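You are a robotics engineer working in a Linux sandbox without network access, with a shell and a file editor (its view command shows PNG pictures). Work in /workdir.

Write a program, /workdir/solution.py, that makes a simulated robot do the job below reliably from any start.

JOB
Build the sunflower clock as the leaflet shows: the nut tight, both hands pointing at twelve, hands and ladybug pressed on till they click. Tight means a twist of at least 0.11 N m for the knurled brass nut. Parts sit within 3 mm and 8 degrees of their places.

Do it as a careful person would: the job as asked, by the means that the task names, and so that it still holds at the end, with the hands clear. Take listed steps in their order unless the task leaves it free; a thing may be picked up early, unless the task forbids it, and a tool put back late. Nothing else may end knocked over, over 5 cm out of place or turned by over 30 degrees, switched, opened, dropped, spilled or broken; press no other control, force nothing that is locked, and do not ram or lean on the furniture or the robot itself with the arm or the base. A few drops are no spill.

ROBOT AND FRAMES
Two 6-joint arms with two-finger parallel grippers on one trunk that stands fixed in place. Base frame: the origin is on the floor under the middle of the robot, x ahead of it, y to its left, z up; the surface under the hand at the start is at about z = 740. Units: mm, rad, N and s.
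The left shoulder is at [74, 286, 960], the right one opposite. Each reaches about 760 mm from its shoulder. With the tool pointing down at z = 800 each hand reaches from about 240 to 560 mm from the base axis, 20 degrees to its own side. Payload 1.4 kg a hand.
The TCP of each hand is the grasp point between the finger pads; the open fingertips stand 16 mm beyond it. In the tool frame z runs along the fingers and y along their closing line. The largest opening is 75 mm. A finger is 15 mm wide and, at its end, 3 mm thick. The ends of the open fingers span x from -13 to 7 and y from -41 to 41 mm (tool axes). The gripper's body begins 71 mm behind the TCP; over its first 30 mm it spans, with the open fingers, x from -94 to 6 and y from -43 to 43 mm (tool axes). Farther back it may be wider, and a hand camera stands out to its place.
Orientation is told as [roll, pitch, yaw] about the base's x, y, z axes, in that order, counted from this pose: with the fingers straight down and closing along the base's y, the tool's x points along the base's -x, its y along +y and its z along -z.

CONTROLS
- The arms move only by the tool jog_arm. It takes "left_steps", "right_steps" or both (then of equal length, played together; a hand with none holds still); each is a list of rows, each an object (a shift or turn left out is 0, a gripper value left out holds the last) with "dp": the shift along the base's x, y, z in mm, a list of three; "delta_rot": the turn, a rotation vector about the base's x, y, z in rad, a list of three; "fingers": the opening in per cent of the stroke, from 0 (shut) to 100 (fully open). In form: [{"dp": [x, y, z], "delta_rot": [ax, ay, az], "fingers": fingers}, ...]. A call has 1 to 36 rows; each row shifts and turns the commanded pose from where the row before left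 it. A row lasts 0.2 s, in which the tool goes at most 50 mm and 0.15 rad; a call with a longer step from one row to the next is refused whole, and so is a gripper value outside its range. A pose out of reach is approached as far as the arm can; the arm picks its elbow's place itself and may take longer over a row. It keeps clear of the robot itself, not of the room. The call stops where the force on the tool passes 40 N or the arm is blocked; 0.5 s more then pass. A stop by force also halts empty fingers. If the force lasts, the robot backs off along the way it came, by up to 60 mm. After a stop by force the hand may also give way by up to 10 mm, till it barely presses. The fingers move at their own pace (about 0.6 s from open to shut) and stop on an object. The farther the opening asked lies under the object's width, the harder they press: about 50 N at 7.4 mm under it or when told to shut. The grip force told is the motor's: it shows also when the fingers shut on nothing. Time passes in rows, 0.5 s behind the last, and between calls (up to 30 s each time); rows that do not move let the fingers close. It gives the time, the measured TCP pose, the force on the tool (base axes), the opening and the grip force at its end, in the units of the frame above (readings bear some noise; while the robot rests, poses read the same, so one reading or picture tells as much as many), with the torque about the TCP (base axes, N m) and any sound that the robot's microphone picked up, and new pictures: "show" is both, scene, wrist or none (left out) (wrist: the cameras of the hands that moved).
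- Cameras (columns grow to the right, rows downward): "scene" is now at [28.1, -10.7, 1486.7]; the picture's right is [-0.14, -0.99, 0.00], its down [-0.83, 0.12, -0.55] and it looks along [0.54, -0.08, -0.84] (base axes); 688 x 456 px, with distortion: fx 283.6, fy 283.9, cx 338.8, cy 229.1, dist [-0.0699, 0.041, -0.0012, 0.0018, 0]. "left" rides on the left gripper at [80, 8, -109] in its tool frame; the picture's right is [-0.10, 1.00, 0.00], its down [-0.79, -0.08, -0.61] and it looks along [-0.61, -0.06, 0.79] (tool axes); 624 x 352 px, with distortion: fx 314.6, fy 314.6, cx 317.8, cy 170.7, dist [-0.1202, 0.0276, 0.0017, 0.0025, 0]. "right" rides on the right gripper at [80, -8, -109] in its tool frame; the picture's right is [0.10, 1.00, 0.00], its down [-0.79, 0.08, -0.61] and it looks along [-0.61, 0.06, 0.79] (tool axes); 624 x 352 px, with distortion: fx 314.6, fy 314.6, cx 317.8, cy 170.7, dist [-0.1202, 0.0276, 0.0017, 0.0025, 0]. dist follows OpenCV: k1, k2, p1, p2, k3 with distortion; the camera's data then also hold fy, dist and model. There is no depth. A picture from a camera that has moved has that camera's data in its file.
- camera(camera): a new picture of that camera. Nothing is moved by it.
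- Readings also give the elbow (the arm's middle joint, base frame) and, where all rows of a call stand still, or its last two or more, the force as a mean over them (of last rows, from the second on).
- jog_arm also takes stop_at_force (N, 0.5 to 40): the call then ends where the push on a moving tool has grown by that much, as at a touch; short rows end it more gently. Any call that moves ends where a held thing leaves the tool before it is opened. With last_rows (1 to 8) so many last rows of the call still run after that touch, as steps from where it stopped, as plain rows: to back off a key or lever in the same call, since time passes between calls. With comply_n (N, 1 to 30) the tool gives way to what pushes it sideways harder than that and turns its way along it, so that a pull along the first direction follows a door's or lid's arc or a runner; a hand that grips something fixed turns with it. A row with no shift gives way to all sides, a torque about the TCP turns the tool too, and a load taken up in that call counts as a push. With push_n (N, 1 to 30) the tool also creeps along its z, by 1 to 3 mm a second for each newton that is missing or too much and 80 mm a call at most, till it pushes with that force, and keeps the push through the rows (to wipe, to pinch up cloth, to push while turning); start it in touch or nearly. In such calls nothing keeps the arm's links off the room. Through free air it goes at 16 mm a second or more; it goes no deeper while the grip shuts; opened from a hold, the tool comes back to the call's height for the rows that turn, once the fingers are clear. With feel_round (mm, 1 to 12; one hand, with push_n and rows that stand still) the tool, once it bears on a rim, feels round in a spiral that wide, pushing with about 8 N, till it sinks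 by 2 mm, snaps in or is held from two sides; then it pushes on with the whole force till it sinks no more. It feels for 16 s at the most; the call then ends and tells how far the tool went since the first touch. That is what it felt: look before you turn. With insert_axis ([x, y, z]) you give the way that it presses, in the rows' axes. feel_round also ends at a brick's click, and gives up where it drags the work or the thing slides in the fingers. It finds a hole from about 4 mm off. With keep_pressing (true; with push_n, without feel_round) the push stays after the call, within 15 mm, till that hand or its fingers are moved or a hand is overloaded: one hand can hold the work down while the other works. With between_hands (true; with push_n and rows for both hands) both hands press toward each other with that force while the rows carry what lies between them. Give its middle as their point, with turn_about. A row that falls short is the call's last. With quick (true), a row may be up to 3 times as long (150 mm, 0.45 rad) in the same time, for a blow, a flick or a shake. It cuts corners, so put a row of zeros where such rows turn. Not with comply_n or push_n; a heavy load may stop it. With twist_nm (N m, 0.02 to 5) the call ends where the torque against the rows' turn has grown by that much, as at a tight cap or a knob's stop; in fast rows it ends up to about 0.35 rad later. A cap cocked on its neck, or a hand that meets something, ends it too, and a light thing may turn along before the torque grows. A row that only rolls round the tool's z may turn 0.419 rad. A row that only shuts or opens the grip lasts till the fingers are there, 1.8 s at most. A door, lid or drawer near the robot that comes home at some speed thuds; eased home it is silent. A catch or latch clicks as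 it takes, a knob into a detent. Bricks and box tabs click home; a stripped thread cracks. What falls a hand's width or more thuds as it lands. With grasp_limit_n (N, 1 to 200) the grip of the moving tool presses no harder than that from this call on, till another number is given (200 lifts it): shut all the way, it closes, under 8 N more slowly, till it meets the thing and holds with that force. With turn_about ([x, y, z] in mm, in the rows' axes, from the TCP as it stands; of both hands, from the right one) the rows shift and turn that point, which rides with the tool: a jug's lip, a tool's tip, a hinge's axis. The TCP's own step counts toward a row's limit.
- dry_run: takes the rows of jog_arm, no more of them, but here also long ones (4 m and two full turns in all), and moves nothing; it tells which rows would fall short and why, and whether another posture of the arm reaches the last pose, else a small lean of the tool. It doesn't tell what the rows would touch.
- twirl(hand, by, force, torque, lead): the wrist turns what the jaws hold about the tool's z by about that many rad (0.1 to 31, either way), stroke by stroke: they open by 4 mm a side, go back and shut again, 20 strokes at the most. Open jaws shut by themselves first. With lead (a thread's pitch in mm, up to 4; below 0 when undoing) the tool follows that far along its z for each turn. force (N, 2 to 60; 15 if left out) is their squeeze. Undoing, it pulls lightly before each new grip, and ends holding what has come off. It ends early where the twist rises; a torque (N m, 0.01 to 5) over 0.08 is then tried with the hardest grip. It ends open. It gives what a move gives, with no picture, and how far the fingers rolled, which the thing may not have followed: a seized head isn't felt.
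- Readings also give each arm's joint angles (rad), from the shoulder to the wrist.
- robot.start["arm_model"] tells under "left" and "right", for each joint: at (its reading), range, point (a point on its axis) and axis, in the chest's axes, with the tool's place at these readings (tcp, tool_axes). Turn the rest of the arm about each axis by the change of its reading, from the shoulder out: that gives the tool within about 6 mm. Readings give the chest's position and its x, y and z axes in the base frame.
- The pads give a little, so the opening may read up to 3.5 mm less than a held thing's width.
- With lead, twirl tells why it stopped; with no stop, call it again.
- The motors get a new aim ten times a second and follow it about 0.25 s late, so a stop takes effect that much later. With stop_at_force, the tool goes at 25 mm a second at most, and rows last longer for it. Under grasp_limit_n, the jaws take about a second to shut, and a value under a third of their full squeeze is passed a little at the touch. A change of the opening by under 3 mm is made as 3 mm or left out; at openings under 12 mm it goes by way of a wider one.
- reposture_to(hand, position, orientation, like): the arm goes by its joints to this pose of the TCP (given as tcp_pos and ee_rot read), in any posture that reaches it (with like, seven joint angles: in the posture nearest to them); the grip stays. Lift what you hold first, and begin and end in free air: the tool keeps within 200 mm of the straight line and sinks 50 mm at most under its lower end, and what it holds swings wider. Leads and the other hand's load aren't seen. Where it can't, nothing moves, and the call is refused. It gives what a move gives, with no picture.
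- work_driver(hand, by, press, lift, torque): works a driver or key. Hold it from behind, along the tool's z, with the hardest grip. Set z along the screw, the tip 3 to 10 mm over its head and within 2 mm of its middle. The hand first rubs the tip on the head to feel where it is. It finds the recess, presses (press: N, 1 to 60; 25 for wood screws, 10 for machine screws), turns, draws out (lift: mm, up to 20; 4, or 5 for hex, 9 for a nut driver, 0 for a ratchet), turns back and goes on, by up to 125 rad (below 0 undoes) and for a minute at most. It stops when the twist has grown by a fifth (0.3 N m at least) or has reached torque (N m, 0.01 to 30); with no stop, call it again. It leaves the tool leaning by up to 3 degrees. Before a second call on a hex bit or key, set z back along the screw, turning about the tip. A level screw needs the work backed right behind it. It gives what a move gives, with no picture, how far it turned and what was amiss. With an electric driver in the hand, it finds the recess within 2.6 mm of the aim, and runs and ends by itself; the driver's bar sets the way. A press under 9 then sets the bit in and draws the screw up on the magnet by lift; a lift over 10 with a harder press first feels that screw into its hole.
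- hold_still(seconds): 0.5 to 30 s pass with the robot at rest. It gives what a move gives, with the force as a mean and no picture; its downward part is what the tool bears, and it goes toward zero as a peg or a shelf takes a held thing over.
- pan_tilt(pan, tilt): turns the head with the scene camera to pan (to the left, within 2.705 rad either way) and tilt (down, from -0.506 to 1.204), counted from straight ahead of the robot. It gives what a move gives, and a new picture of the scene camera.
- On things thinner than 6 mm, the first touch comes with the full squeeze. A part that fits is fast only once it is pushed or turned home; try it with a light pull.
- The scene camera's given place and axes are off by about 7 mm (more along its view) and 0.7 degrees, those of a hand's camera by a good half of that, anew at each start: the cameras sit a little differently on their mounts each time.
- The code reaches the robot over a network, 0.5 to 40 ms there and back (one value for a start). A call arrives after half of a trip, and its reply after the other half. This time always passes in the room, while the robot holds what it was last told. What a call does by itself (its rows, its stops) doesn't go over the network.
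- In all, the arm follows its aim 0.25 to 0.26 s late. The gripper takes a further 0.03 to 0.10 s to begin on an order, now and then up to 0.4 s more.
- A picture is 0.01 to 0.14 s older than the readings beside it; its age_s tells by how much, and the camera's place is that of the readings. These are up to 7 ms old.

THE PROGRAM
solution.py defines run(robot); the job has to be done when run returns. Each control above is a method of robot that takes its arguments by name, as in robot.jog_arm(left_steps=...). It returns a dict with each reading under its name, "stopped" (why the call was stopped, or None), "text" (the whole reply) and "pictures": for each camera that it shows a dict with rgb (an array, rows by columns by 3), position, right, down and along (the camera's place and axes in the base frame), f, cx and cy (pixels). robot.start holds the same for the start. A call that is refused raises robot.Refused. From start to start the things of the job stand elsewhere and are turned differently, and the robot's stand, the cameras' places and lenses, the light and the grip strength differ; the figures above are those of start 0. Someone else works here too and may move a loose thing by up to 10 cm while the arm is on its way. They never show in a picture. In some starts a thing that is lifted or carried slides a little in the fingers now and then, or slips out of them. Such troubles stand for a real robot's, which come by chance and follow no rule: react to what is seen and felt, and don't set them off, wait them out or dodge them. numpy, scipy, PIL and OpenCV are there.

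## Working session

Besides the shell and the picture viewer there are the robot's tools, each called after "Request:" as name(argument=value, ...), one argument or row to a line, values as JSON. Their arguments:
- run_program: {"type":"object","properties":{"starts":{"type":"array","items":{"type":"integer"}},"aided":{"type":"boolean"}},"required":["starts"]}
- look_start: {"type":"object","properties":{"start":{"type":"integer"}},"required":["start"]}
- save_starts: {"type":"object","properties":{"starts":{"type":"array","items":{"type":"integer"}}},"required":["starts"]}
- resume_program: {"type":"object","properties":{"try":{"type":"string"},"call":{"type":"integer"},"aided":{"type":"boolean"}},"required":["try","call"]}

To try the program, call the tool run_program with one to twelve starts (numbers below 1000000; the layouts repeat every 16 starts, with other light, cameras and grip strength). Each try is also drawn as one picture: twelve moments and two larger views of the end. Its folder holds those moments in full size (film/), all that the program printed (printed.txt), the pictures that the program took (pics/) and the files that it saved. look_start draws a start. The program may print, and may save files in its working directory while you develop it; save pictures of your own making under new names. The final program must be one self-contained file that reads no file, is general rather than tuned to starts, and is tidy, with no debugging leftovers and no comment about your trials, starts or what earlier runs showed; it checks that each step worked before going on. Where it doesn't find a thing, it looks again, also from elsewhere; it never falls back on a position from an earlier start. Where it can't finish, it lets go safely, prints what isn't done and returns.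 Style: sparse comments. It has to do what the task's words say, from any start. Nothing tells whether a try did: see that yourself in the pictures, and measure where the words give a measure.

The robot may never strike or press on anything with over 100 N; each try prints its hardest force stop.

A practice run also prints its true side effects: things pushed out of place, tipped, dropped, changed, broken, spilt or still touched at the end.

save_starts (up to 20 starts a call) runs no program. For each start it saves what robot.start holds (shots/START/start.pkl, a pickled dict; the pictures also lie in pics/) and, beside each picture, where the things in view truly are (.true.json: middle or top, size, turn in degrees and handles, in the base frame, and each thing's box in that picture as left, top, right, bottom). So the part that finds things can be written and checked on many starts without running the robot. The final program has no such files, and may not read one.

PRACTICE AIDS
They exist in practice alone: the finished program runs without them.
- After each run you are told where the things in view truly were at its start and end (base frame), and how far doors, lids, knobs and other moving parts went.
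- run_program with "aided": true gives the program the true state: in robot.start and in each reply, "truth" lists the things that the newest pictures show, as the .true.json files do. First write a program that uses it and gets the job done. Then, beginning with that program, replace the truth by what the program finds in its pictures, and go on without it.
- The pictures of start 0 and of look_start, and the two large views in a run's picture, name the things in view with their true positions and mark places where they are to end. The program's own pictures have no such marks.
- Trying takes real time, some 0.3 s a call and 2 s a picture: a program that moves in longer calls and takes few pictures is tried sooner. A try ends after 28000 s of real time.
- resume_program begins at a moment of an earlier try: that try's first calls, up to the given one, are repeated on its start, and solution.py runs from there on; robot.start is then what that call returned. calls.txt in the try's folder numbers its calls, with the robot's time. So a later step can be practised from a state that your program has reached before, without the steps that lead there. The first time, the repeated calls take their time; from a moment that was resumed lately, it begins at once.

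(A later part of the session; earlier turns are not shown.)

```bash
cd /workdir && cat src/80_job* src/30_parts*
```

```text
# ---------------------------------------------------------------- the job

class Job(Hands):
    def __init__(self, robot):
        super().__init__(robot)
        self.slides, self.replans, self.inspected = 0, 0, False
        self.way = self.placed = None

    def nearest(self, p):
        return min(self.arms, key=lambda arm: norm((p - arm.chain.base)[:2]) + 100 * (arm is not self.working))

    def ready(self, arm):
        """Whether the arm was calibrated already; it is afterwards."""
        return arm.calibrated or bool(self.calibrate(arm))

    def hard_to_reach(self, kind, seat):
        """Whether the clock should come nearer; once the dial is on, it can't be taken any more."""
        if kind == "dial":
            seats = [(k, s) for k in self.open for s in self.open[k]]
            return any(max(self.puts(k, s, self.clock, []).values(), default=-9) < -0.2 for k, s in seats)
        return max(self.puts(kind, seat, self.clock, self.obstacles()).values(), default=-9) < -0.5

    def look_over(self):
        """Inspects the petals and leaves from two sides before the dial covers them."""
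        arm = self.nearest(self.clock[:3, 3])
        self.ready(arm)
        for side in (1, -1):
            if (T := self.vantage(arm, apply(self.clock, (0, 0, DECK)), (0.8 * side, 0.4 * side, 0))) is not None:
                self.travel(arm, T, 75, show=True)
                self.inspect(self.regard(arm, far=True))
        self.inspected = not any(self.open[kind] for kind in BRINKS)

    def tighten(self):
        puts = self.puts("nut", None, self.clock, [])
        if not puts:
            raise Trouble("the nut is out of reach")
        arm, pitch, _ = max(puts, key=lambda way: puts[way] + 0.2 * (way[0] is self.working))
        if self.ready(arm):
            low, high = self.stroke(arm, pitch, self.clock)
            if arm.parked or norm((arm.T - self.clock)[:2, 3]) > 25:
                self.travel(arm, flat(*apply(self.clock, (0, 0, 95)), (low + high) / 2) @ hold("nut", pitch, 0), 42, True)
                self.regard(arm, far=True)
            self.screw(arm, pitch)
            self.tick_off("nut", *self.open["nut"] * 2)

    def advance(self, kind):
        """One move toward having a part of this kind in its seat."""
        if kind == "nut" and self.threaded:
            return self.tighten()
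        thing, seat, way, T = self.plan(kind)
        log("PLAN", kind, thing.T[:2, 3], way and (way[0].side, way[1], round(way[2], 2)), "seat", seat[:2, 3], "via", None if T is None else T[:2, 3])  #D
        blocked, aside = None if self.takes(thing, thing.T) else thing, None
        movable = self.slides < 4 and not self.open["movement"] and self.open["dial"]
        if movable and (blocked or self.hard_to_reach(kind, seat)) and (better := self.better_place(blocked)):
            carry, goal, hit = better
            log("SLIDE", untwist(inv(self.clock) @ goal) * DEG, [t.kind for t in hit])  #D
            aside = self.aside(hit, [part for U in between(self.clock, goal, 6) for part in self.finished(U)])
            if not hit:
                if self.ready(carry[0]):
                    self.slides += 1
                    self.slide(carry, goal)
                return
        if kind == "dial" and not self.inspected:
            return self.look_over()
        if blocked and not aside:
            aside = self.clearing(thing)
        if kind in BRINKS and not aside:
            under = [t for t in self.loose if t is not thing and not t.racked
                     and apart(apply(t.T, t.shape.points), [(thing.shape, self.clock @ seat)]).min() < 1]
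            aside = self.aside(under, [])
        if aside:
            log("ASIDE", aside[0].kind)  #D
            thing, way, T = aside
        if way is None:
            self.lose(thing, "the %s can't be brought to its seat")
        arm, self.placed = way[0], None
        if self.ready(arm) and self.take(thing, way):
            if T is not None:
                self.put_down(arm, T)
            elif kind == "nut":
                low, high = self.stroke(arm, way[1], self.clock)
                yaw = np.clip(arm.bearing(self.clock[:3, 3]), low + 0.2, high - 0.2) - way[2]
                self.insert(arm, seat @ flat(0, 0, 0, yaw - heading(self.clock)), THREAD_START - seat[2, 3])
                self.threaded = True
                self.let_go(arm, 20)
            else:
                self.install(arm, seat)

    def withdraw(self):
        """Lifts the working hand out of whatever it is in."""
        arm = self.working
        if self.held and self.has_slipped(arm):
            self.lost, self.held = apply(arm.T @ self.H, self.held.shape.middle), None
        if not arm.parked:
            arm.bear(arm.T, 0, rows=1)
            if not self.held:
                arm.grip(arm.width + 10)
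            arm.follow(arm.straight(arm.T, raised(arm.T, max(20, 840 - arm.T[2, 3]))), free=False)

    def lay_aside(self):
        """Puts the held part down on a free spot."""
        thing, arm = self.held, self.working
        poses = (flat(*place, TABLE, yaw) @ pose(-thing.shape.middle * [1, 1, 0]) for place in self.places(thing) for yaw in ANY)
        if thing.kind == "dial" and STAND in self.fixtures:
            poses = itertools.chain(poses, (self.fixtures[STAND] @ flat(0, 0, DIAL_STAND, yaw) for yaw in ANY))
        for T in poses:
            U = T @ inv(self.H)
            reached = min(arm.slack(V, 75) for V in (U, raised(U, 40))) > 0.02
            if reached and gap(apply(U, arm.points(arm.width + 10)), self.obstacles()) > 1:
                return self.put_down(arm, T)
        raise Trouble("there is no room to put the %s down" % thing.kind)

    def rests(self, view, thing, T):
        """The poses along the line of sight through T at which the thing would lie on something."""
        P, things = apply(T, thing.shape.points[::2]), self.obstacles()
        ray = apply(T, thing.shape.middle) - view.T[:3, 3]
        shifts = [ray / ray[2] * (TABLE + h - P[:, 2].min()) for h in range(75)]
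        free = [False] + [gap(P + shift, things) > -0.5 for shift in shifts]
        return [pose(shift) @ T for shift, below, here in zip(shifts, free, free[1:]) if here and not below]

    def pick_out(self, view, kind, site):
        """Looks in a picture for a stray part near the site, wherever it has come to rest."""
        thing, turns, fits = Thing(kind, HERE), TURNS.get(kind, (0,)), []
        for rough in spot(view, [(thing.shape, HERE)], TABLE + 15, around(pose(site), 140), 6, bare=False, least=0.35):
            for T in self.rests(view, thing, rough):
                if self.is_new(Thing(kind, T)):
                    fits.append(self.pin_down(view, thing, T, turns, (14, 10, 7, 5, 3, 2, 2), [6, 6, 2, 0.2, 0.2, 0.3]))
        for found in sorted(fits, key=lambda f: -f.share)[:3]:
            for T in sorted(self.rests(view, thing, found.T), key=lambda T: norm((T - found.T)[:3, 3]))[:1]:
                if lean(T) < 0.12 and T[2, 3] < TABLE + 6:
                    T = levelled(T, TABLE)
                again = self.pin_down(view, thing, T)
                thing.T = again.T
                if again.good(0.5, 14) and self.is_new(thing):
                    return self.loose.append(thing)

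    def check_seats(self, view, kind):
        """Takes note of a missing part that sits in a seat after all."""
        for seat in self.open[kind]:
            T = self.seated(view, kind, seat) if self.missing(kind) else None
            if T is None:
                continue
            if kind == "nut":
                self.threaded = True
            elif kind in SNAPS and self.placed != kind:
                self.loose.append(Thing(kind, raised(self.clock @ T, 2)))
            else:
                self.tick_off(kind, seat, T)

    def hunt(self, kind):
        """Looks for a missing part with the hands' cameras: where it was last, on the clock, then all over."""
        sweep = [np.array([x, y, TABLE]) for y in (-130, 130, -380, 380, -600) for x in (350, 570)]
        for n, site in enumerate([self.lost] * 3 * (self.lost is not None) + [self.clock[:3, 3]] + sweep):
            site, arm = np.r_[site[:2], TABLE + 15], self.nearest(site)
            self.ready(arm)
            if (T := self.vantage(arm, site, np.roll([0, 1.0, -1.0], n))) is not None:
                self.travel(arm, T, 75, show=True)
                view = arm.view()
                clock = self.clock_in(view, [6, 6, 3, 0.015, 0.015, 0.05], (16, 12, 8, 5, 3, 2, 2))
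                if clock is not None:
                    self.clock = clock
                    self.check_seats(view, kind)
                if self.missing(kind):
                    self.pick_out(view, kind, site)
                log("HUNT", kind, site, self.missing(kind))  #D
            if not self.missing(kind):
                return
        raise Trouble("the %s is not to be found" % kind)

    def recover(self, kind):
        self.withdraw()
        self.survey()
        self.inspected = False
        if self.held:
            self.lay_aside()
        elif self.missing(kind) and (self.lost is not None or all(t.kind != kind for t in self.loose)):
            self.hunt(kind)
        self.lost = None

    def work(self):
        moves, troubles, upset = dict.fromkeys(SEATS, 0), dict.fromkeys(SEATS, 0), False
        while kind := next((kind for kind in SEATS if self.open[kind]), None):
            snapshot(self)  #D
            moves[kind] += 1
            if moves[kind] > 18 + 6 * len(SEATS[kind]):
                raise Trouble("the %s doesn't get done" % kind)
            try:
                if not any(arm.calibrated for arm in self.arms):
                    self.survey()
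                    self.calibrate(self.nearest(self.clock[:3, 3]))
                elif upset:
                    self.recover(kind)
                else:
                    self.advance(kind)
                upset = False
            except Trouble as trouble:
                troubles[kind], upset = troubles[kind] + 1, True
                self.failures[kind, self.way] += 1
                log("TROUBLE", trouble)  #D
                if troubles[kind] > 7 + len(SEATS[kind]):
                    raise

    def stand_down(self):
        """Leaves the hands empty and clear of the work."""
        with contextlib.suppress(Trouble):
            if any(self.open.values()):
                self.withdraw()
            if self.held:
                self.lay_aside()
        for arm in self.arms:
            with contextlib.suppress(Trouble):
                self.park(arm)


def run(robot):
    job = Job(robot)
    try:
        job.work()
    except Trouble as trouble:
        print("Not done: %s (%s)." % (", ".join(kind for kind in SEATS if job.open[kind]), trouble))
    job.stand_down()
    for shape, T in job.built:
        if KINDS[shape] in SNAPS and abs(heading(T)) > math.radians(8):
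            print("Not done: the %s is on, but %.0f degrees off twelve." % (KINDS[shape], abs(math.degrees(heading(T)))))


# ---------------------------------------------------------------- the kit
# Each part's origin is on its underside, under its hole; x points to twelve or to its tip.

DECK, PEG_TOP, PEG_RING, BUG_PIN = 16.0, 27.0, 68.0, -172.0
RAIL, DIAL_STAND = 18.0, 24.0


def mirrored(half):
    half = np.array(half, float)
    return np.vstack([half * [1, -1], half[::-1]])


def keyed(half, cut):
    return np.array([[-half, -half], [half, -half], [half, half - cut], [half - cut, half], [-half, half]])


def rod(radius, z0, z1, bevel=0.0, x=0.0, n=16):
    return prism(circle(radius, n, (x, 0)), z0, z1, bevel)


def back_shape():
    boards = [circle(86.2, 48), rect(-183.4, -80, -10.4, 10.4), rect(-155.4, -134.6, -29.3, 29.3)]
    pegs = [turned(rect(-7, 7, -3, 3) + [PEG_RING, 0], k * math.pi / 6) for k in range(12)]
    pegs += [rect(-4.1, 4.1, -4.1, 4.1) + [-145, y] for y in (19, -19)]
    return Shape([("green", prism(b, 0, DECK, 0.4)) for b in boards]
                 + [("wood", prism(p, DECK, PEG_TOP, 0.9)) for p in pegs]
                 + [("pin", rod(2.6, DECK, 37, 0.6, 44, 10)), ("pin", rod(3, DECK, 23.5, 0.6, BUG_PIN, 12))])


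def movement_shape():
    return Shape([("black", prism(keyed(28.2, 14.1), 0, 22, 1)), ("pin", rod(5.05, 22, 46.9, 0.8)),
                  ("white", rod(3.2, 46.9, 56.4, 0.4)), ("pin", rod(1.7, 56.4, 64.6, 0.6, n=10))])


def petal_shape(colour):
    half = [(-11.9, 7.9), (5, 11.8), (16.7, 15.6), (26.4, 16.5), (37.1, 13.4), (47.5, 7), (54.4, 1.6)]
    return Shape([(colour, prism(mirrored(half), 0, 13.8, 1.8))],
                 [(colour, ring(rect(-7.25, 7.25, -3.2, 3.2), 13.8), "hole")])


def leaf_shape():
    half = [(-10.1, 8), (3.9, 11.5), (17.7, 17), (28, 18.1), (39.7, 14.5), (50.9, 7.5), (58.2, 1.7)]
    return Shape([("leaf", prism(mirrored(half), 0, 14, 1.8))],
                 [("leaf", ring(rect(-4.35, 4.35, -4.35, 4.35), 14), "hole")])


def dial_shape():
    return Shape([("brown", rod(78.2, 0, 5, 0.5, n=48)), ("brown", rod(20.5, 5, 14.7, n=24))],
                 [("brown", ring(circle(5.5, 16), 14.7), "hole")])


def nut_shape(foot):
    return Shape([("brass", rod(12.85, foot, 8.5, 0.5, n=24))], [("brass", ring(circle(5.1, 16), 8.5), "hole")], 1.2)


def hand_shape(colour, hub, hole, blade):
    return Shape([(colour, rod(hub, 0, 8.5, n=24)), (colour, prism(mirrored(blade), 0, 1.5))],
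                 [(colour, ring(circle(hole, 12), 8.5), "hole")], 1.2)


def ladybug_shape():
    dome = [ring(circle(10.6 * math.cos(a)), 7.8 + 8.6 * math.sin(a)) for a in (0, 0.35, 0.7, 1.05, 1.35)]
    head = [ring(circle(4.4 * math.cos(a), 12, (9.8, 0)), 5 + 4.4 * math.sin(a)) for a in (-1.2, -0.6, 0, 0.6, 1.2)]
    return Shape([("red", [ring(circle(10.6), 0)] + dome), ("black", head)], step=1.2)


def rack_shape():
    rails = [prism(rect(x - 2.7, x + 2.7, -58.5, 58.5), 7.7, RAIL) for x in (0, 33.3)]
    return Shape([("wood", p) for p in [prism(rect(-19.5, 78.3, -60.7, 60.7), 0, 7.7)] + rails])


SHAPES = {
    "back": back_shape(), "movement": movement_shape(), "orange petal": petal_shape("orange"),
    "yellow petal": petal_shape("yellow"), "leaf": leaf_shape(), "dial": dial_shape(), "nut": nut_shape(0),
    "hour hand": hand_shape("white", 7.9, 2.95, [(7, 2.65), (29, 5.4), (43, 0.95)]),
    "minute hand": hand_shape("red", 7.6, 1.7, [(7, 2.5), (45.2, 3.65), (66.5, 0.7)]),
    "ladybug": ladybug_shape(), "rack": rack_shape(),
}
# On the dial the nut's side mirrors the brown, and only its top shows.
NUT_TOP = nut_shape(7.7)
SPOTS = np.array([(x, s * y, z) for x, y, z in ((3.3, 3.75, 15.5), (-1.9, 7.1, 14.4), (-6.85, 3.25, 14.4)) for s in (1, -1)])
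STAND = Shape([("wood", rod(58, 0, 5)), ("wood", rod(36, 5, DIAL_STAND))])
LEAFLET = Shape([("white", [ring(rect(0, 220, -215, 215), 0), ring(rect(110, 115, -215, 215), 280)])], step=100)
ON_RACK = {"nut": flat(0, -44, RAIL), "hour hand": flat(0, 0, RAIL), "minute hand": flat(0, 42, RAIL)}


def petal_seat(hour):
    return flat(0, 0, 0, -hour * math.pi / 6) @ flat(PEG_RING, 0, DECK)


# The leaflet's steps: each kind with its seats on the back.
SEATS = {
    "movement": [flat(0, 0, 8)],
    "orange petal": [petal_seat(h) for h in range(12) if h % 3 == 0],
    "yellow petal": [petal_seat(h) for h in range(12) if h % 3],
    "leaf": [flat(-145, 19 * s, DECK, s * math.pi / 2) for s in (1, -1)],
    "dial": [flat(0, 0, 31)],
    "nut": [flat(0, 0, 46.8)],
    "hour hand": [flat(0, 0, 56.6)],
    "minute hand": [flat(0, 0, 65.8)],
    "ladybug": [flat(BUG_PIN, 0, DECK)],
}

KINDS = {NUT_TOP: "nut", **{shape: kind for kind, shape in SHAPES.items()}}


def seat_of(shape, T):
    return min(SEATS[KINDS[shape]], key=lambda seat: norm((seat - T)[:3, 3]))


# Heights at which a part that is off its mark comes to stand on its way down.
LEDGES = {
    "movement": [DECK], "orange petal": [PEG_TOP], "yellow petal": [PEG_TOP], "leaf": [PEG_TOP],
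    "dial": [72.6, 64.4, 54.9, 37], "nut": [72.6, 64.4], "hour hand": [72.6, 64.4], "minute hand": [72.6],
    "ladybug": [23.5],
}
TIGHTEST = {"dial": 54.9, "nut": 64.4}
THREAD_START, TIGHT = 53.9, 0.11
# The push that has to be at hand for the parts that click on.
SNAPS = {"hour hand": 33, "minute hand": 33, "ladybug": 26}

ENDS, SIDES = (0, math.pi), (math.pi / 2, -math.pi / 2)
ANY = tuple(k * math.pi / 6 for k in range(12))
ALONG = tuple(a + b for a in ENDS for b in (0, 0.55, -0.55))


def holds(yaws, x, z, width):
    """For each heading to take a part by: where the fingertips go (along x, above the underside) and its width there."""
    return dict.fromkeys(yaws, (x, z, width))


PETAL_HOLDS = {**holds(ENDS, 25, 2.5, 33), **holds(SIDES, 21.25, 2.5, 66.3)}
HOLDS = {
    "movement": holds(ANY[::3], 0, 10.5, 56.4), "orange petal": PETAL_HOLDS, "yellow petal": PETAL_HOLDS,
    "leaf": {**holds(ENDS, 26, 2.5, 36), **holds(SIDES, 24.05, 2.5, 68.3)}, "dial": holds(ANY, 0, 7, 41.5),
    "nut": holds(ANY, 0, 2.5, 25.7), "hour hand": holds(ALONG, 0, 2, 15.8), "minute hand": holds(ALONG, 0, 2, 15.5),
    "ladybug": holds(ALONG, 0, 3.5, 21),
}
# Petals and leaves droop over the board's edge, this far from their holes.
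BRINKS = {"orange petal": 18.0, "yellow petal": 18.0, "leaf": 10.0}
```

```bash
cd /workdir && cat src/45_arm.py src/50_bench.py
```

```text
LEVER = np.array([420.0, 420.0, 300.0, 240.0, 170.0, 60.0])
WRIST = np.array([0, 0, 0, 1, 1, 1])


class Trouble(Exception):
    """A step went wrong and has to be begun anew."""


def tool_pose(reply, side):
    return pose(reply[side + "_tcp_pos"], Rotation.from_euler("xyz", reply[side + "_ee_rot"]).as_matrix() @ DOWN)


def stance(p, yaw, pitch=0.0):
    return pose(p, about(2, yaw) @ about(1, pitch) @ DOWN)


class Arm:
    """q is what the motors read, and aim is the pose that they are taken to be heading for.

    Other poses are true ones: they allow for an offset of each joint and a shift of the whole arm."""

    def __init__(self, robot, side):
        self.robot, self.side = robot, side
        self.chain = Chain(robot.start["arm_model"][side], np.array(robot.start["chest position"]))
        self.aim, self.doubt = tool_pose(robot.start, side), 0.5
        self.offset, self.shift, self.wear = np.zeros(6), np.zeros(3), np.ones(6)
        self.play, self.lag, self.pushing, self.clicked = 0.003, 0.0, 0.0, False
        self.parked, self.calibrated, self.wall = False, False, 500.0
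        self.q = self.chain.ik(tool_pose(robot.start, side))
        self.take(robot.start)
        self.mount = self.find_mount(robot.start["pictures"][side])

    def find_mount(self, pic):
        view = View(pic)
        given = inv(view.T) @ tool_pose(self.reply, self.side)
        hand = [(gripper(self.side, round(self.width, 1)), HERE)]
        found = fit(view, hand, given, [6, 4, 6, 0.005, 0.005, 0.005], reaches=(30, 25, 15, 10, 8, 5, 3, 2))
        return inv(found.T if found.good(0.4, 60) else given)

    def take(self, reply):
        q = self.chain.ik(pose(self.shift) @ tool_pose(reply, self.side))
        self.lag = float(np.clip(self.lag + (q[0] - self.q[0]) / self.play, -1, 1))
        self.reply, self.q, self.width = reply, q, reply[self.side + "_width"]
        self.clicked |= any(sound in str(reply.get("heard")) for sound in ("snap", "click"))

    def likely_shift(self, offset):
        """The shift that goes with these offsets, since the tool's place is read rightly at the arm's rest pose."""
        rest = self.chain.ik(stance(self.chain.base + [320, 0, 940], 0))
        return (self.chain.fk(rest) - self.chain.fk(rest + offset))[:3, 3]

    def correct(self, offset, shift):
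        self.chain.base, self.aim = self.chain.base + shift - self.shift, pose(shift - self.shift) @ self.aim
        self.offset, self.shift = offset, shift

    @property
    def joints(self):
        return self.q + self.offset - np.eye(6)[0] * self.play * self.lag

    @property
    def T(self):
        return self.chain.fk(self.joints)

    def toward(self, T):
        """True joints for T, as far as the arm follows without tilting the tool."""
        return self.chain.ik(T, 0.5 + self.offset[2])

    def friction(self, q):
        """By how much each joint trails its aim; the shoulder does so the more, the farther the arm reaches."""
        reach = norm((self.chain.fk(q)[:3, 3] - self.chain.base)[:2])
        return np.array([4.5, 0.031 * reach, 6.0, 3.5, 4.0, 3.5]) * 1e-3 * self.wear

    def bearing(self, p):
        return math.atan2(p[1] - self.chain.base[1], p[0] - self.chain.base[0])

    def points(self, opening):
        return gripper_points(self.side, float(min(75, math.ceil(opening))))

    def slack(self, T, opening=40, push=0.0):
        """How freely the arm takes the pose T; below zero it can't, or meets the wall or the plate that it stands on."""
        q = self.chain.ik(T) - self.offset
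        slack = self.chain.slack(q)
        if slack > 0 and T[0, 3] < 345:
            aim = self.chain.fk(q + self.chain.flex(q, -UP * push) if push else q)
            P = np.vstack([apply(U, self.points(opening)) for U in (T, pose(-self.shift) @ aim)])
            if ((P[:, 0] < 168) & (P[:, 2] < 854) & (np.abs(P[:, 1]) < 490)).any():
                return -1.0
        if slack > 0 and T[1, 3] > self.wall - 330:
            wrist = apply(T, [[-45, 0, -140], [-45, 0, -250]])
            if max(apply(T, self.points(opening))[:, 1].max() + 25, wrist[:, 1].max() + 75) > self.wall:
                return -1.0
        return slack

    def view(self):
        view = View(self.reply["pictures"][self.side], self.T @ self.mount)
        view.hand = [(gripper(self.side, round(self.width, 1)), inv(self.mount))]
        return view

    def jog(self, rows, show=False, **options):
        self.parked = False
        try:
            self.take(self.robot.jog_arm(**{self.side + "_steps": rows}, show="wrist" if show else "none", **options))
        except self.robot.Refused as refusal:
            raise Trouble("a move was refused: %s" % refusal) from None
        why = self.reply["stopped"] or next((key for key in self.reply if "out of reach" in key), None)
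        if why:
            self.aim, self.doubt, self.pushing = self.chain.fk(self.q), 1.0, 0.0
        return why

    def grip(self, opening, show=False):
        self.jog([{"fingers": min(100.0, opening / 0.75)}] + [{}] * show, show)

    def follow(self, path, opening=None, show=False, free=True, push=0.0, **options):
        """Runs through true joint angles, a row each, leading every joint by its friction and the push down.

        Gives why it was stopped; in free air a stop is trouble."""
        q0, steps = self.q, np.diff(np.vstack([self.joints, path]), axis=0)
        rows, way, lag, pushes = [], np.zeros(6), self.lag, np.broadcast_to(push, len(path))
        total, aim = np.abs(steps.sum(0)) * LEVER, self.aim
        for k, goal in enumerate(path):
            ahead = steps[k:k + 3].sum(0)
            way = np.where((np.abs(ahead) * LEVER > 0.3) | ((way == 0) & (total > 0.15)), np.sign(ahead), way)
            lag = way[0] or lag
            wanted = goal - self.offset + np.eye(6)[0] * self.play * lag
            lead = way * self.friction(goal) + (self.chain.flex(goal, -UP * pushes[k]) if pushes[k] else 0)
            T = self.chain.fk(np.clip(wanted + lead, self.chain.low, self.chain.high))
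            longest = 49 if free else 10
            n = math.ceil(max(norm(T[:3, 3] - aim[:3, 3]) / longest, norm(rotvec(T[:3, :3] @ aim[:3, :3].T)) / 0.148, 1))
            for left in range(n, 0, -1):
                dp = ((T[:3, 3] - aim[:3, 3]) / left).round(1)
                turn = (rotvec(T[:3, :3] @ aim[:3, :3].T) / left).round(4)
                aim = pose(aim[:3, 3] + dp, rot(turn) @ aim[:3, :3])
                rows.append({"dp": dp.tolist(), "delta_rot": turn.tolist()})
        if opening is not None:
            rows[0]["fingers"] = min(100.0, opening / 0.75)
        rows += [{}] * show
        for k in range(0, len(rows), 36):
            why = self.jog(rows[k:k + 36], show and k + 36 >= len(rows), **options)
            if why and free:
                raise Trouble("the %s arm was stopped: %s" % (self.side, why))
            if why:
                return why
        self.aim, self.pushing = aim, pushes[-1]
        if free:
            lead, friction = self.chain.ik(aim) - self.q, self.friction(self.q)
            went = np.where(way == 0, np.sign(self.q - q0), way)
            moved = (self.q - q0) * went > 0.003
            error = lead - np.where(moved, went * friction, np.clip(lead, -friction, friction))
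            self.aim = self.chain.fk(self.q + lead - error * self.doubt)
            if self.doubt < 1:
                self.wear = np.clip(self.wear + 0.1 * np.clip(error * way / friction, -0.7, 0.7), 0.5, 1.8)
            self.doubt = 1.0 if self.doubt == 1 and not moved[:4].all() else 0.5
        return None

    def straight(self, A, B, step=25.0):
        shift, turn = B[:3, 3] - A[:3, 3], rotvec(B[:3, :3] @ A[:3, :3].T)
        n = math.ceil(max(norm(shift) / step, norm(turn) / 0.1, 250 * abs(self.toward(B) - self.toward(A))[2] / step))
        return [self.toward(pose(A[:3, 3] + shift * s, rot(turn * s) @ A[:3, :3])) for s in np.arange(1, n + 1) / max(n, 1)]

    def arc(self, A, B):
        """From A to B by way of the joints, without sinking under the straight line or swinging out to the wall."""
        a, b = self.toward(A), self.toward(B)
        n = math.ceil(max(np.abs(b - a).max() / 0.135, abs(b[0] - a[0] - b[5] + a[5]) / 0.135,
                          (np.abs(b - a) * LEVER)[[0, 2]].max() / 42, norm(B[:3, 3] - A[:3, 3]) / 42, 1))
        path = []
        for s in np.arange(1, n + 1) / n:
            q = a + (b - a) * s
            P = self.chain.fk(q)
            P[2, 3] = A[2, 3] + (B[2, 3] - A[2, 3]) * s
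            P[1, 3] = min(P[1, 3], max(A[1, 3], B[1, 3], self.wall - 200))
            level = self.toward(P)
            path.append(level if self.chain.slack(level - self.offset) > 0 else q)
        return path

    def glide(self, path, **options):
        """Follows a path and eases into its end."""
        path = [self.joints] + path
        return self.follow(path[1:-1] + [0.3 * path[max(-2, -len(path))] + 0.7 * path[-1], path[-1]], **options)

    def line(self, T, step=25.0, **options):
        return self.glide(self.straight(self.T, T, step), **options)

    def trimmed(self, H, goal):
        """Joints that bring what is held at H to the goal's place and heading, with the turret and elbow at rest."""
        def miss(q):
            E = inv(goal) @ self.chain.fk(q) @ H
            return np.r_[E[:3, 3], heading(E)]

        q, moves = self.joints, np.eye(6)[[1, 3, 4, 5]]
        for _ in range(3):
            J = np.array([miss(q + 1e-4 * d) - miss(q) for d in moves]).T / 1e-4
            q = q - np.linalg.solve(J, miss(q)) @ moves
        return q

    def aim_at(self, H, goal, within):
        """Sets the wrist so that the shoulder alone will lower what is held at H to the goal; gives that last turn."""
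        for _ in range(5):
            error = self.trimmed(H, goal) - self.joints
            reach = np.abs(error * WRIST * LEVER)
            if reach.max() < within:
                break
            self.follow([self.joints + error * (reach > within / 2)])
        return max(0.0, (self.trimmed(H, goal) - self.joints)[1])

    def bear(self, T, force, rows=4, **options):
        """Stays at the pose T, in touch, and changes the push down."""
        pushes = np.r_[np.linspace(self.pushing, force, rows + 1)[1:], force]
        return self.follow([self.chain.ik(T)] * len(pushes), free=False, push=pushes, **options)


# ---------------------------------------------------------------- what lies where

BENCH = (190, 800, -740, 700)
TURNS = {"movement": ANY[::3], "orange petal": ENDS, "yellow petal": ENDS, "leaf": ENDS, "rack": ENDS}


class Thing:
    def __init__(self, kind, T, racked=False):
        self.kind, self.T, self.racked = kind, T, racked

    @property
    def shape(self):
        return SHAPES[self.kind]

    @property
    def middle(self):
        return apply(self.T, self.shape.middle)

    @property
    def perched(self):
        """Whether it lies on or against something; the dial's stand counts as table."""
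        return self.T[2, 3] > TABLE + 5 + DIAL_STAND * (self.kind == "dial") or lean(self.T) > 0.1

    def floors(self):
        return (TABLE + DIAL_STAND, TABLE) if self.kind == "dial" else (TABLE,)


def stand_off(T, distance=75.0):
    return T @ pose((-0.15 * distance, 0, -distance))


class Bench:
    """The table as far as it is known, and the moves that serve to know it."""

    def __init__(self, robot):
        self.robot = robot
        self.arms = [Arm(robot, "right"), Arm(robot, "left")]
        self.clock = self.rack = self.held = self.H = self.lost = None
        self.working, self.threaded = self.arms[0], False
        self.built = [(SHAPES["back"], HERE)]
        self.open = {kind: list(seats) for kind, seats in SEATS.items()}
        self.loose, self.doubted, self.fixtures, self.ground = [], [], {}, None
        self.skew, self.failures = np.zeros(3), collections.Counter()

    def obstacles(self, without=None):
        things = [(s, self.clock @ T) for s, T in self.built] if self.clock is not None else []
        things += [(SHAPES["rack"], self.rack)] if self.rack is not None else []
        return things + list(self.fixtures.items()) + [(t.shape, t.T) for t in self.loose if t is not without]

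    def travel(self, arm, T, opening=None, show=False):
        """To the pose T, as low as clears everything."""
        for other in self.arms:
            if other is not arm:
                self.park(other)
        self.working = arm
        self.cross(arm, T, opening, show)

    def cross(self, arm, T, opening=None, show=False):
        points = arm.points(max(arm.width, opening or 0))
        if self.held and arm is self.working:
            points = np.vstack([points, apply(self.H, self.held.shape.points[::3])])
        A, things = arm.T, self.obstacles(self.held)

        def clear(q):
            U = arm.chain.fk(q)
            P = apply(U, points)
            return P[:, 2].min() > TABLE + 18 and arm.slack(U, arm.width) > -1 and gap(P, things) > 11

        for z in np.r_[np.arange(min(A[2, 3], T[2, 3]), 900, 10), 900]:
            a, b = raised(A, max(0, z - A[2, 3])), raised(T, max(0, z - T[2, 3]))
            over = [arm.toward(a)] + arm.arc(a, b)
            if all(clear(p + (q - p) * s) for p, q in zip(over, over[1:]) for s in (0, 0.33, 0.67)):
                break
        rise = arm.straight(A, a, 30)
        if rise and opening is not None:
            arm.follow(rise)
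            rise = []
        arm.glide(rise + over[1:] + arm.straight(b, T, 30), opening=opening, show=show)

    def park(self, arm):
        if not arm.parked:
            turn = -1.25 if arm.side == "right" else math.asin(min(0.85, (arm.wall - 150 - arm.chain.base[1]) / 240))
            self.cross(arm, stance(arm.chain.base + [240 * math.cos(turn), 240 * math.sin(turn), 960], min(turn, 0.3)))
            arm.parked = True

    def on_rack(self):
        return [(SHAPES["rack"], HERE)] + [(t.shape, ON_RACK[t.kind]) for t in self.loose if t.racked]

    def set_rack(self, T):
        self.rack = T
        for thing in self.loose:
            if thing.racked:
                thing.T = T @ ON_RACK[thing.kind]

    def is_built(self, kind, T):
        middle = apply(inv(self.clock) @ T, SHAPES[kind].middle)
        return any(s is SHAPES[kind] and norm((apply(U, s.middle) - middle)[:2]) < 25 for s, U in self.built)

    def missing(self, kind):
        at_hand = [t.kind for t in self.loose + [self.held] if t] + ["nut"] * self.threaded
        return max(0, len(self.open[kind]) - at_hand.count(kind))

    def is_new(self, thing):
        others = [t for t in self.loose if t.kind == thing.kind or not (t.perched or thing.perched)]
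        return not self.is_built(thing.kind, thing.T) and all(norm(t.middle - thing.middle) > 20 for t in others)

    def survey(self):
        """Finds the clock and the loose parts from above, with the arms out of the way."""
        for arm in self.arms:
            self.park(arm)
        if self.ground is None:
            self.loose = [Thing(kind, HERE, True) for kind in ON_RACK]
            edge = find_left_edge(View(self.robot.pan_tilt(pan=0.45, tilt=1.05)["pictures"]["scene"]))
            log("edge", edge)  #D
            if edge is not None:
                left = self.arms[1]
                left.wall, left.parked = edge + 55, False
                self.park(left)
        self.loose = [t for t in self.loose if t.kind in ON_RACK or t.perched]
        clock = rack = None
        for pan, tilt, least in ((0, 1.05, 0.65), (-0.45, 1.05, 0.58), (0.45, 1.05, 0.58), (0, 0.85, 0.45)):
            view = View(self.robot.pan_tilt(pan=pan, tilt=tilt)["pictures"]["scene"])
            view.T[:3, 3] += self.skew
            for T in spot(view, self.built, TABLE, BENCH, least=0.45):
                if self.clock is not None and norm((self.clock - T)[:2, 3]) < 15:
                    view.T[:2, 3] += (self.clock - T)[:2, 3]
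                    T = self.clock if abs(heading(inv(T) @ self.clock)) < 0.1 else levelled(T, TABLE)
                self.clock = clock = T if clock is None else clock
            if clock is None:
                continue
            for T in spot(view, self.on_rack(), TABLE, BENCH, least=least) if rack is None else ():
                rack = T
                self.set_rack(T)
            if LEAFLET not in self.fixtures and (foot := find_leaflet(view)) is not None:
                self.fixtures[LEAFLET] = foot
            for kind in filter(self.missing, SEATS):
                z = TABLE + DIAL_STAND * (kind == "dial")
                for T in spot(view, [(SHAPES[kind], HERE)], z, BENCH, len(self.open[kind]) + 2, least=0.6):
                    thing = Thing(kind, T)
                    doubts = sum(t.kind == kind and norm(t.middle - thing.middle) < 20 for t in self.doubted)
                    free = gap(apply(raised(T, 6), thing.shape.points), self.obstacles()[:1]) > 0
                    if self.missing(kind) and self.is_new(thing) and free and doubts < 2:
                        self.loose.append(thing)
            if self.rack is not None and LEAFLET in self.fixtures and not any(map(self.missing, SEATS)):
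                break
        if clock is None or self.rack is None:
            raise Trouble("the %s is not to be seen" % ("clock's back" if clock is None else "rack"))
        if self.ground is None:
            self.ground = np.vstack([apply(T, s.corners)[:, :2] for s, T in self.obstacles() if s is not LEAFLET])
            self.arms[1].wall = max(self.arms[1].wall, self.ground[:, 1].max() + 125)
            self.fixtures.update({STAND: levelled(t.T, TABLE) for t in self.loose if t.kind == "dial"})
        log("survey", [(k, self.missing(k)) for k in SEATS if self.missing(k)], [(t.kind[:3], t.T[:2, 3].round()) for t in self.loose])  #D

    def eyeing(self, arm, target, yaw, pitch, distance):
        """The tool's pose that has target in the clear part of its picture."""
        T = stance((0, 0, 0), arm.bearing(target) + yaw, pitch)
        T[:3, 3] = target - T[:3, :3] @ (np.array([-0.49, 0, 0.87]) * distance + arm.mount[:3, 3])
        return T

    def vantage(self, arm, site, yaws):
        """A pose that looks at the site as steeply as the arm can, from the first of these sides that serves; or None."""
        poses = (self.eyeing(arm, site, yaw, pitch, distance)
                 for pitch, distance in ((0.25, 240), (0, 260), (-0.3, 280), (-0.6, 340), (-0.85, 420)) for yaw in yaws)
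        return next((T for T in poses if arm.slack(T, 75) > 0.02 and T[2, 3] > 835), None)

    def explain(self, arm, seen, start, doubt, split):
        """The arm's errors and the clock's poses that best explain the views, if it was moved before the view split."""
        sigma = np.r_[0.012, 0.005, 0.018, 0.05, 0.05, 0.05, 2, 2, 2, doubt, 60, 60, 0.3]

        def unpack(x):
            before = levelled(start, TABLE) @ flat(x[9], x[10], 0, x[11])
            return x[:6], arm.likely_shift(x[:6]) + x[6:9], before, before @ flat(x[12], x[13], 0, x[14])

        def misfit(x):
            offset, shift, *clocks = unpack(x)
            each = [untwist(inv(clocks[n >= split]) @ pose(shift - arm.shift) @ arm.chain.fk(q + offset) @ T)
                    for n, (q, T) in enumerate(seen)]
            return np.r_[(np.array(each) / [1.5, 1.5, 0.8, 0.004, 0.004, 0.004]).ravel(), x / sigma]

        best = least_squares(misfit, np.zeros(15), x_scale=sigma)
        return 2 * best.cost + 25 * (split < len(seen)), unpack(best.x)

    def calibrate(self, arm):
        """Learns how far the arm is off its readings, from several views of the clock."""
        first = not any(a.calibrated for a in self.arms)
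        start, seen, doubt = self.clock, [], (10, 10, 0.1) if first else (2, 2, 0.01)
        yaws, pitches = (0, 0.45, -0.45, 0.7, -0.7, 0.9, -0.9), (0.1, -0.2, -0.4, -0.55, -0.7)
        grid = list(itertools.product(yaws, pitches, range(255, 450, 45)))
        for wish in ((0.9 * SIDE[arm.side], -0.2, 255), (0, -0.55, 255), (0, 0.1, 255), (-0.9 * SIDE[arm.side], -0.2, 255)):
            grid.sort(key=lambda view: norm(np.subtract(view, wish) / [1, 0.8, 250]))
            poses = ((view, self.eyeing(arm, levelled(self.clock, TABLE)[:3, 3], *view)) for view in grid)
            chosen, T = next(((view, T) for view, T in poses if arm.slack(T, 75) > 0.02 and T[2, 3] > 835), (None, None))
            if T is None:
                break
            grid = [view for view in grid if view[:2] != chosen[:2]]
            self.travel(arm, T, show=True)
            view = arm.view()
            found = self.clock_in(view, [20, 20, 20, 0.1, 0.1, 0.1], (30, 20, 14, 10, 8, 5, 3, 2, 2))
            if found is not None:
                seen.append((arm.joints - arm.offset, arm.mount @ inv(view.T) @ found))
                options = [self.explain(arm, seen, start, doubt, split) for split in range(len(seen) + 1)]
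                cost, (offset, shift, before, self.clock) = min(options, key=lambda option: option[0])
                arm.correct(offset, shift)
                log(" cal", np.array([c for c, _ in options]), offset * 1e3, shift, (before - start)[:2, 3], (self.clock - before)[:2, 3])  #D
        if len(seen) < 2 or cost > 150:
            arm.correct(np.zeros(6), np.zeros(3))
            raise Trouble("the %s hand's camera doesn't find the clock" % arm.side)
        arm.calibrated = True
        if first:
            self.skew = (before - start)[:3, 3] * [1, 1, 0]
            for T in [t.T for t in self.loose] + list(self.fixtures.values()) + [self.rack]:
                T[:3, 3] += self.skew

    def clock_in(self, view, sigma, reaches, others=()):
        found = refine(view, self.built, self.clock, sigma, others, reaches)
        moved = inv(self.clock) @ found.T
        if not found.good(0.5, 40) or norm(moved[:2, 3]) > 20 or abs(heading(moved)) > 0.25:
            for T in spot(view, self.built, TABLE, around(self.clock, 130), least=0.4):
                for U in (flat(*T[:3, 3], heading(self.clock)), T):
                    again = refine(view, self.built, U, np.maximum(sigma, [8, 8, 3, 0, 0, 0.1]), others, (20, 14, 8, 5, 3, 2, 2))
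                    found = again if again.share > found.share + 0.02 else found
        log("   clock %.2f %d" % (found.share, found.count), untwist(inv(self.clock) @ found.T) * DEG)  #D
        if self.held and self.held.kind == "dial" and not found.good(0.3, 30) and found.total < 70:
            return self.clock
        return found.T if found.good(0.3, 30) else None

    def pin_down(self, view, thing, T, turns=(0,), reaches=(10, 7, 5, 3, 2, 2), sigma=None, pivot=HERE, shape=None):
        """The best fit of a thing near the pose T; sigma is the doubt about a pivot on the thing."""
        mid, others = pose(thing.shape.middle), [(s, U) for s, U in self.obstacles(thing) if norm((U - T)[:2, 3]) < 220]
        if sigma is None:
            firm = thing.kind in SNAPS or thing.kind == "nut"
            askew = lean(T) > 0.06 or thing.kind == "dial" and T[2, 3] < TABLE + 18
            sigma = [4, 4, 3, 0.1, 0.1, 0.15] if askew else [6, 6, 0.3 if firm else 2, 0.01, 0.01, 0.2]
        parts = [(shape or thing.shape, inv(pivot))]
        fits = [refine(view, parts, T @ mid @ flat(0, 0, 0, a) @ inv(mid) @ pivot, sigma, others, reaches) for a in turns]
        found = max(fits, key=lambda f: f.share + 0.03 * (f is fits[0]))
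        found.T = found.T @ inv(pivot)
        if thing.kind == "dial":
            found.T, lead = dial_heading(view, found.T)
            found.share *= lead > 0.04
            log("   dial lead %.2f" % lead)  #D
        elif thing.kind == "ladybug" and found.count:
            found.T = ladybug_heading(view, found.T, 0.45 if thing is self.held else math.pi)
        log("   %s %s %d" % (thing.kind, " ".join("%.2f" % f.share for f in fits), found.count), untwist(inv(T) @ found.T) * DEG)  #D
        return found

    def rescan_rack(self, view):
        mid = pose(SHAPES["rack"].middle)
        for T in spot(view, self.on_rack(), TABLE, around(self.rack, 130), least=0.4):
            fits = [refine(view, self.on_rack(), T @ mid @ flat(0, 0, 0, a) @ inv(mid), [6, 6, 2, 0.01, 0.01, 0.2],
                           reaches=(14, 10, 7, 5, 3, 2, 2)) for a in ENDS]
            found = max(fits, key=lambda f: f.share)
            log("   rack %.2f %.2f z %.1f" % (fits[0].share, fits[1].share, found.T[2, 3]), untwist(inv(self.rack) @ found.T) * DEG)  #D
            if found.good(0.4, 60):
                self.set_rack(found.T)

    def rescan(self, view, target):
        """Brings the target and the things near it up to date."""
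        if target.racked:
            self.rescan_rack(view)
        box, guesses = around(pose(target.middle), 115), [target.T]
        for kind in SEATS:
            mine = [t for t in self.loose if t.kind == kind and not t.perched and norm(t.middle - target.middle) < 200]
            for z in mine[0].floors() if mine and (kind != "dial" or target in mine) else ():
                poses = spot(view, [(SHAPES[kind], HERE)], z, box, len(mine) + 1, least=0.35 if kind == "dial" else 0.55)
                poses = [T for T in poses if not self.is_built(kind, T)]
                cost = np.array([[norm(apply(T, t.shape.middle) - t.middle) for T in poses] for t in mine])
                for i, j in zip(*linear_sum_assignment(np.sqrt(cost))):
                    if mine[i] is target and cost[i, j] < 150:
                        guesses.append(poses[j])
                    elif cost[i, j] < 25:
                        found = self.pin_down(view, mine[i], poses[j], TURNS.get(kind, (0,)))
                        mine[i].T = found.T if found.good(0.45, 12) else mine[i].T
        turns, seen = TURNS.get(target.kind, (0,)), Fit(None)
        for T in guesses + [None]:
            if seen.share < 0.8 and (T is not None or seen.count):
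                found = self.pin_down(view, target, seen.T if T is None else T, turns)
                seen = found if found.good(seen.share + 0.02, 12) else seen
        if not seen.good(0.45, 12):
            self.lose(target, "the %s isn't where it was")
        target.T = seen.T

    def lose(self, thing, why):
        self.loose = [t for t in self.loose if t is not thing]
        self.doubted.append(thing)
        self.lost = thing.middle
        raise Trouble(why % thing.kind)
```

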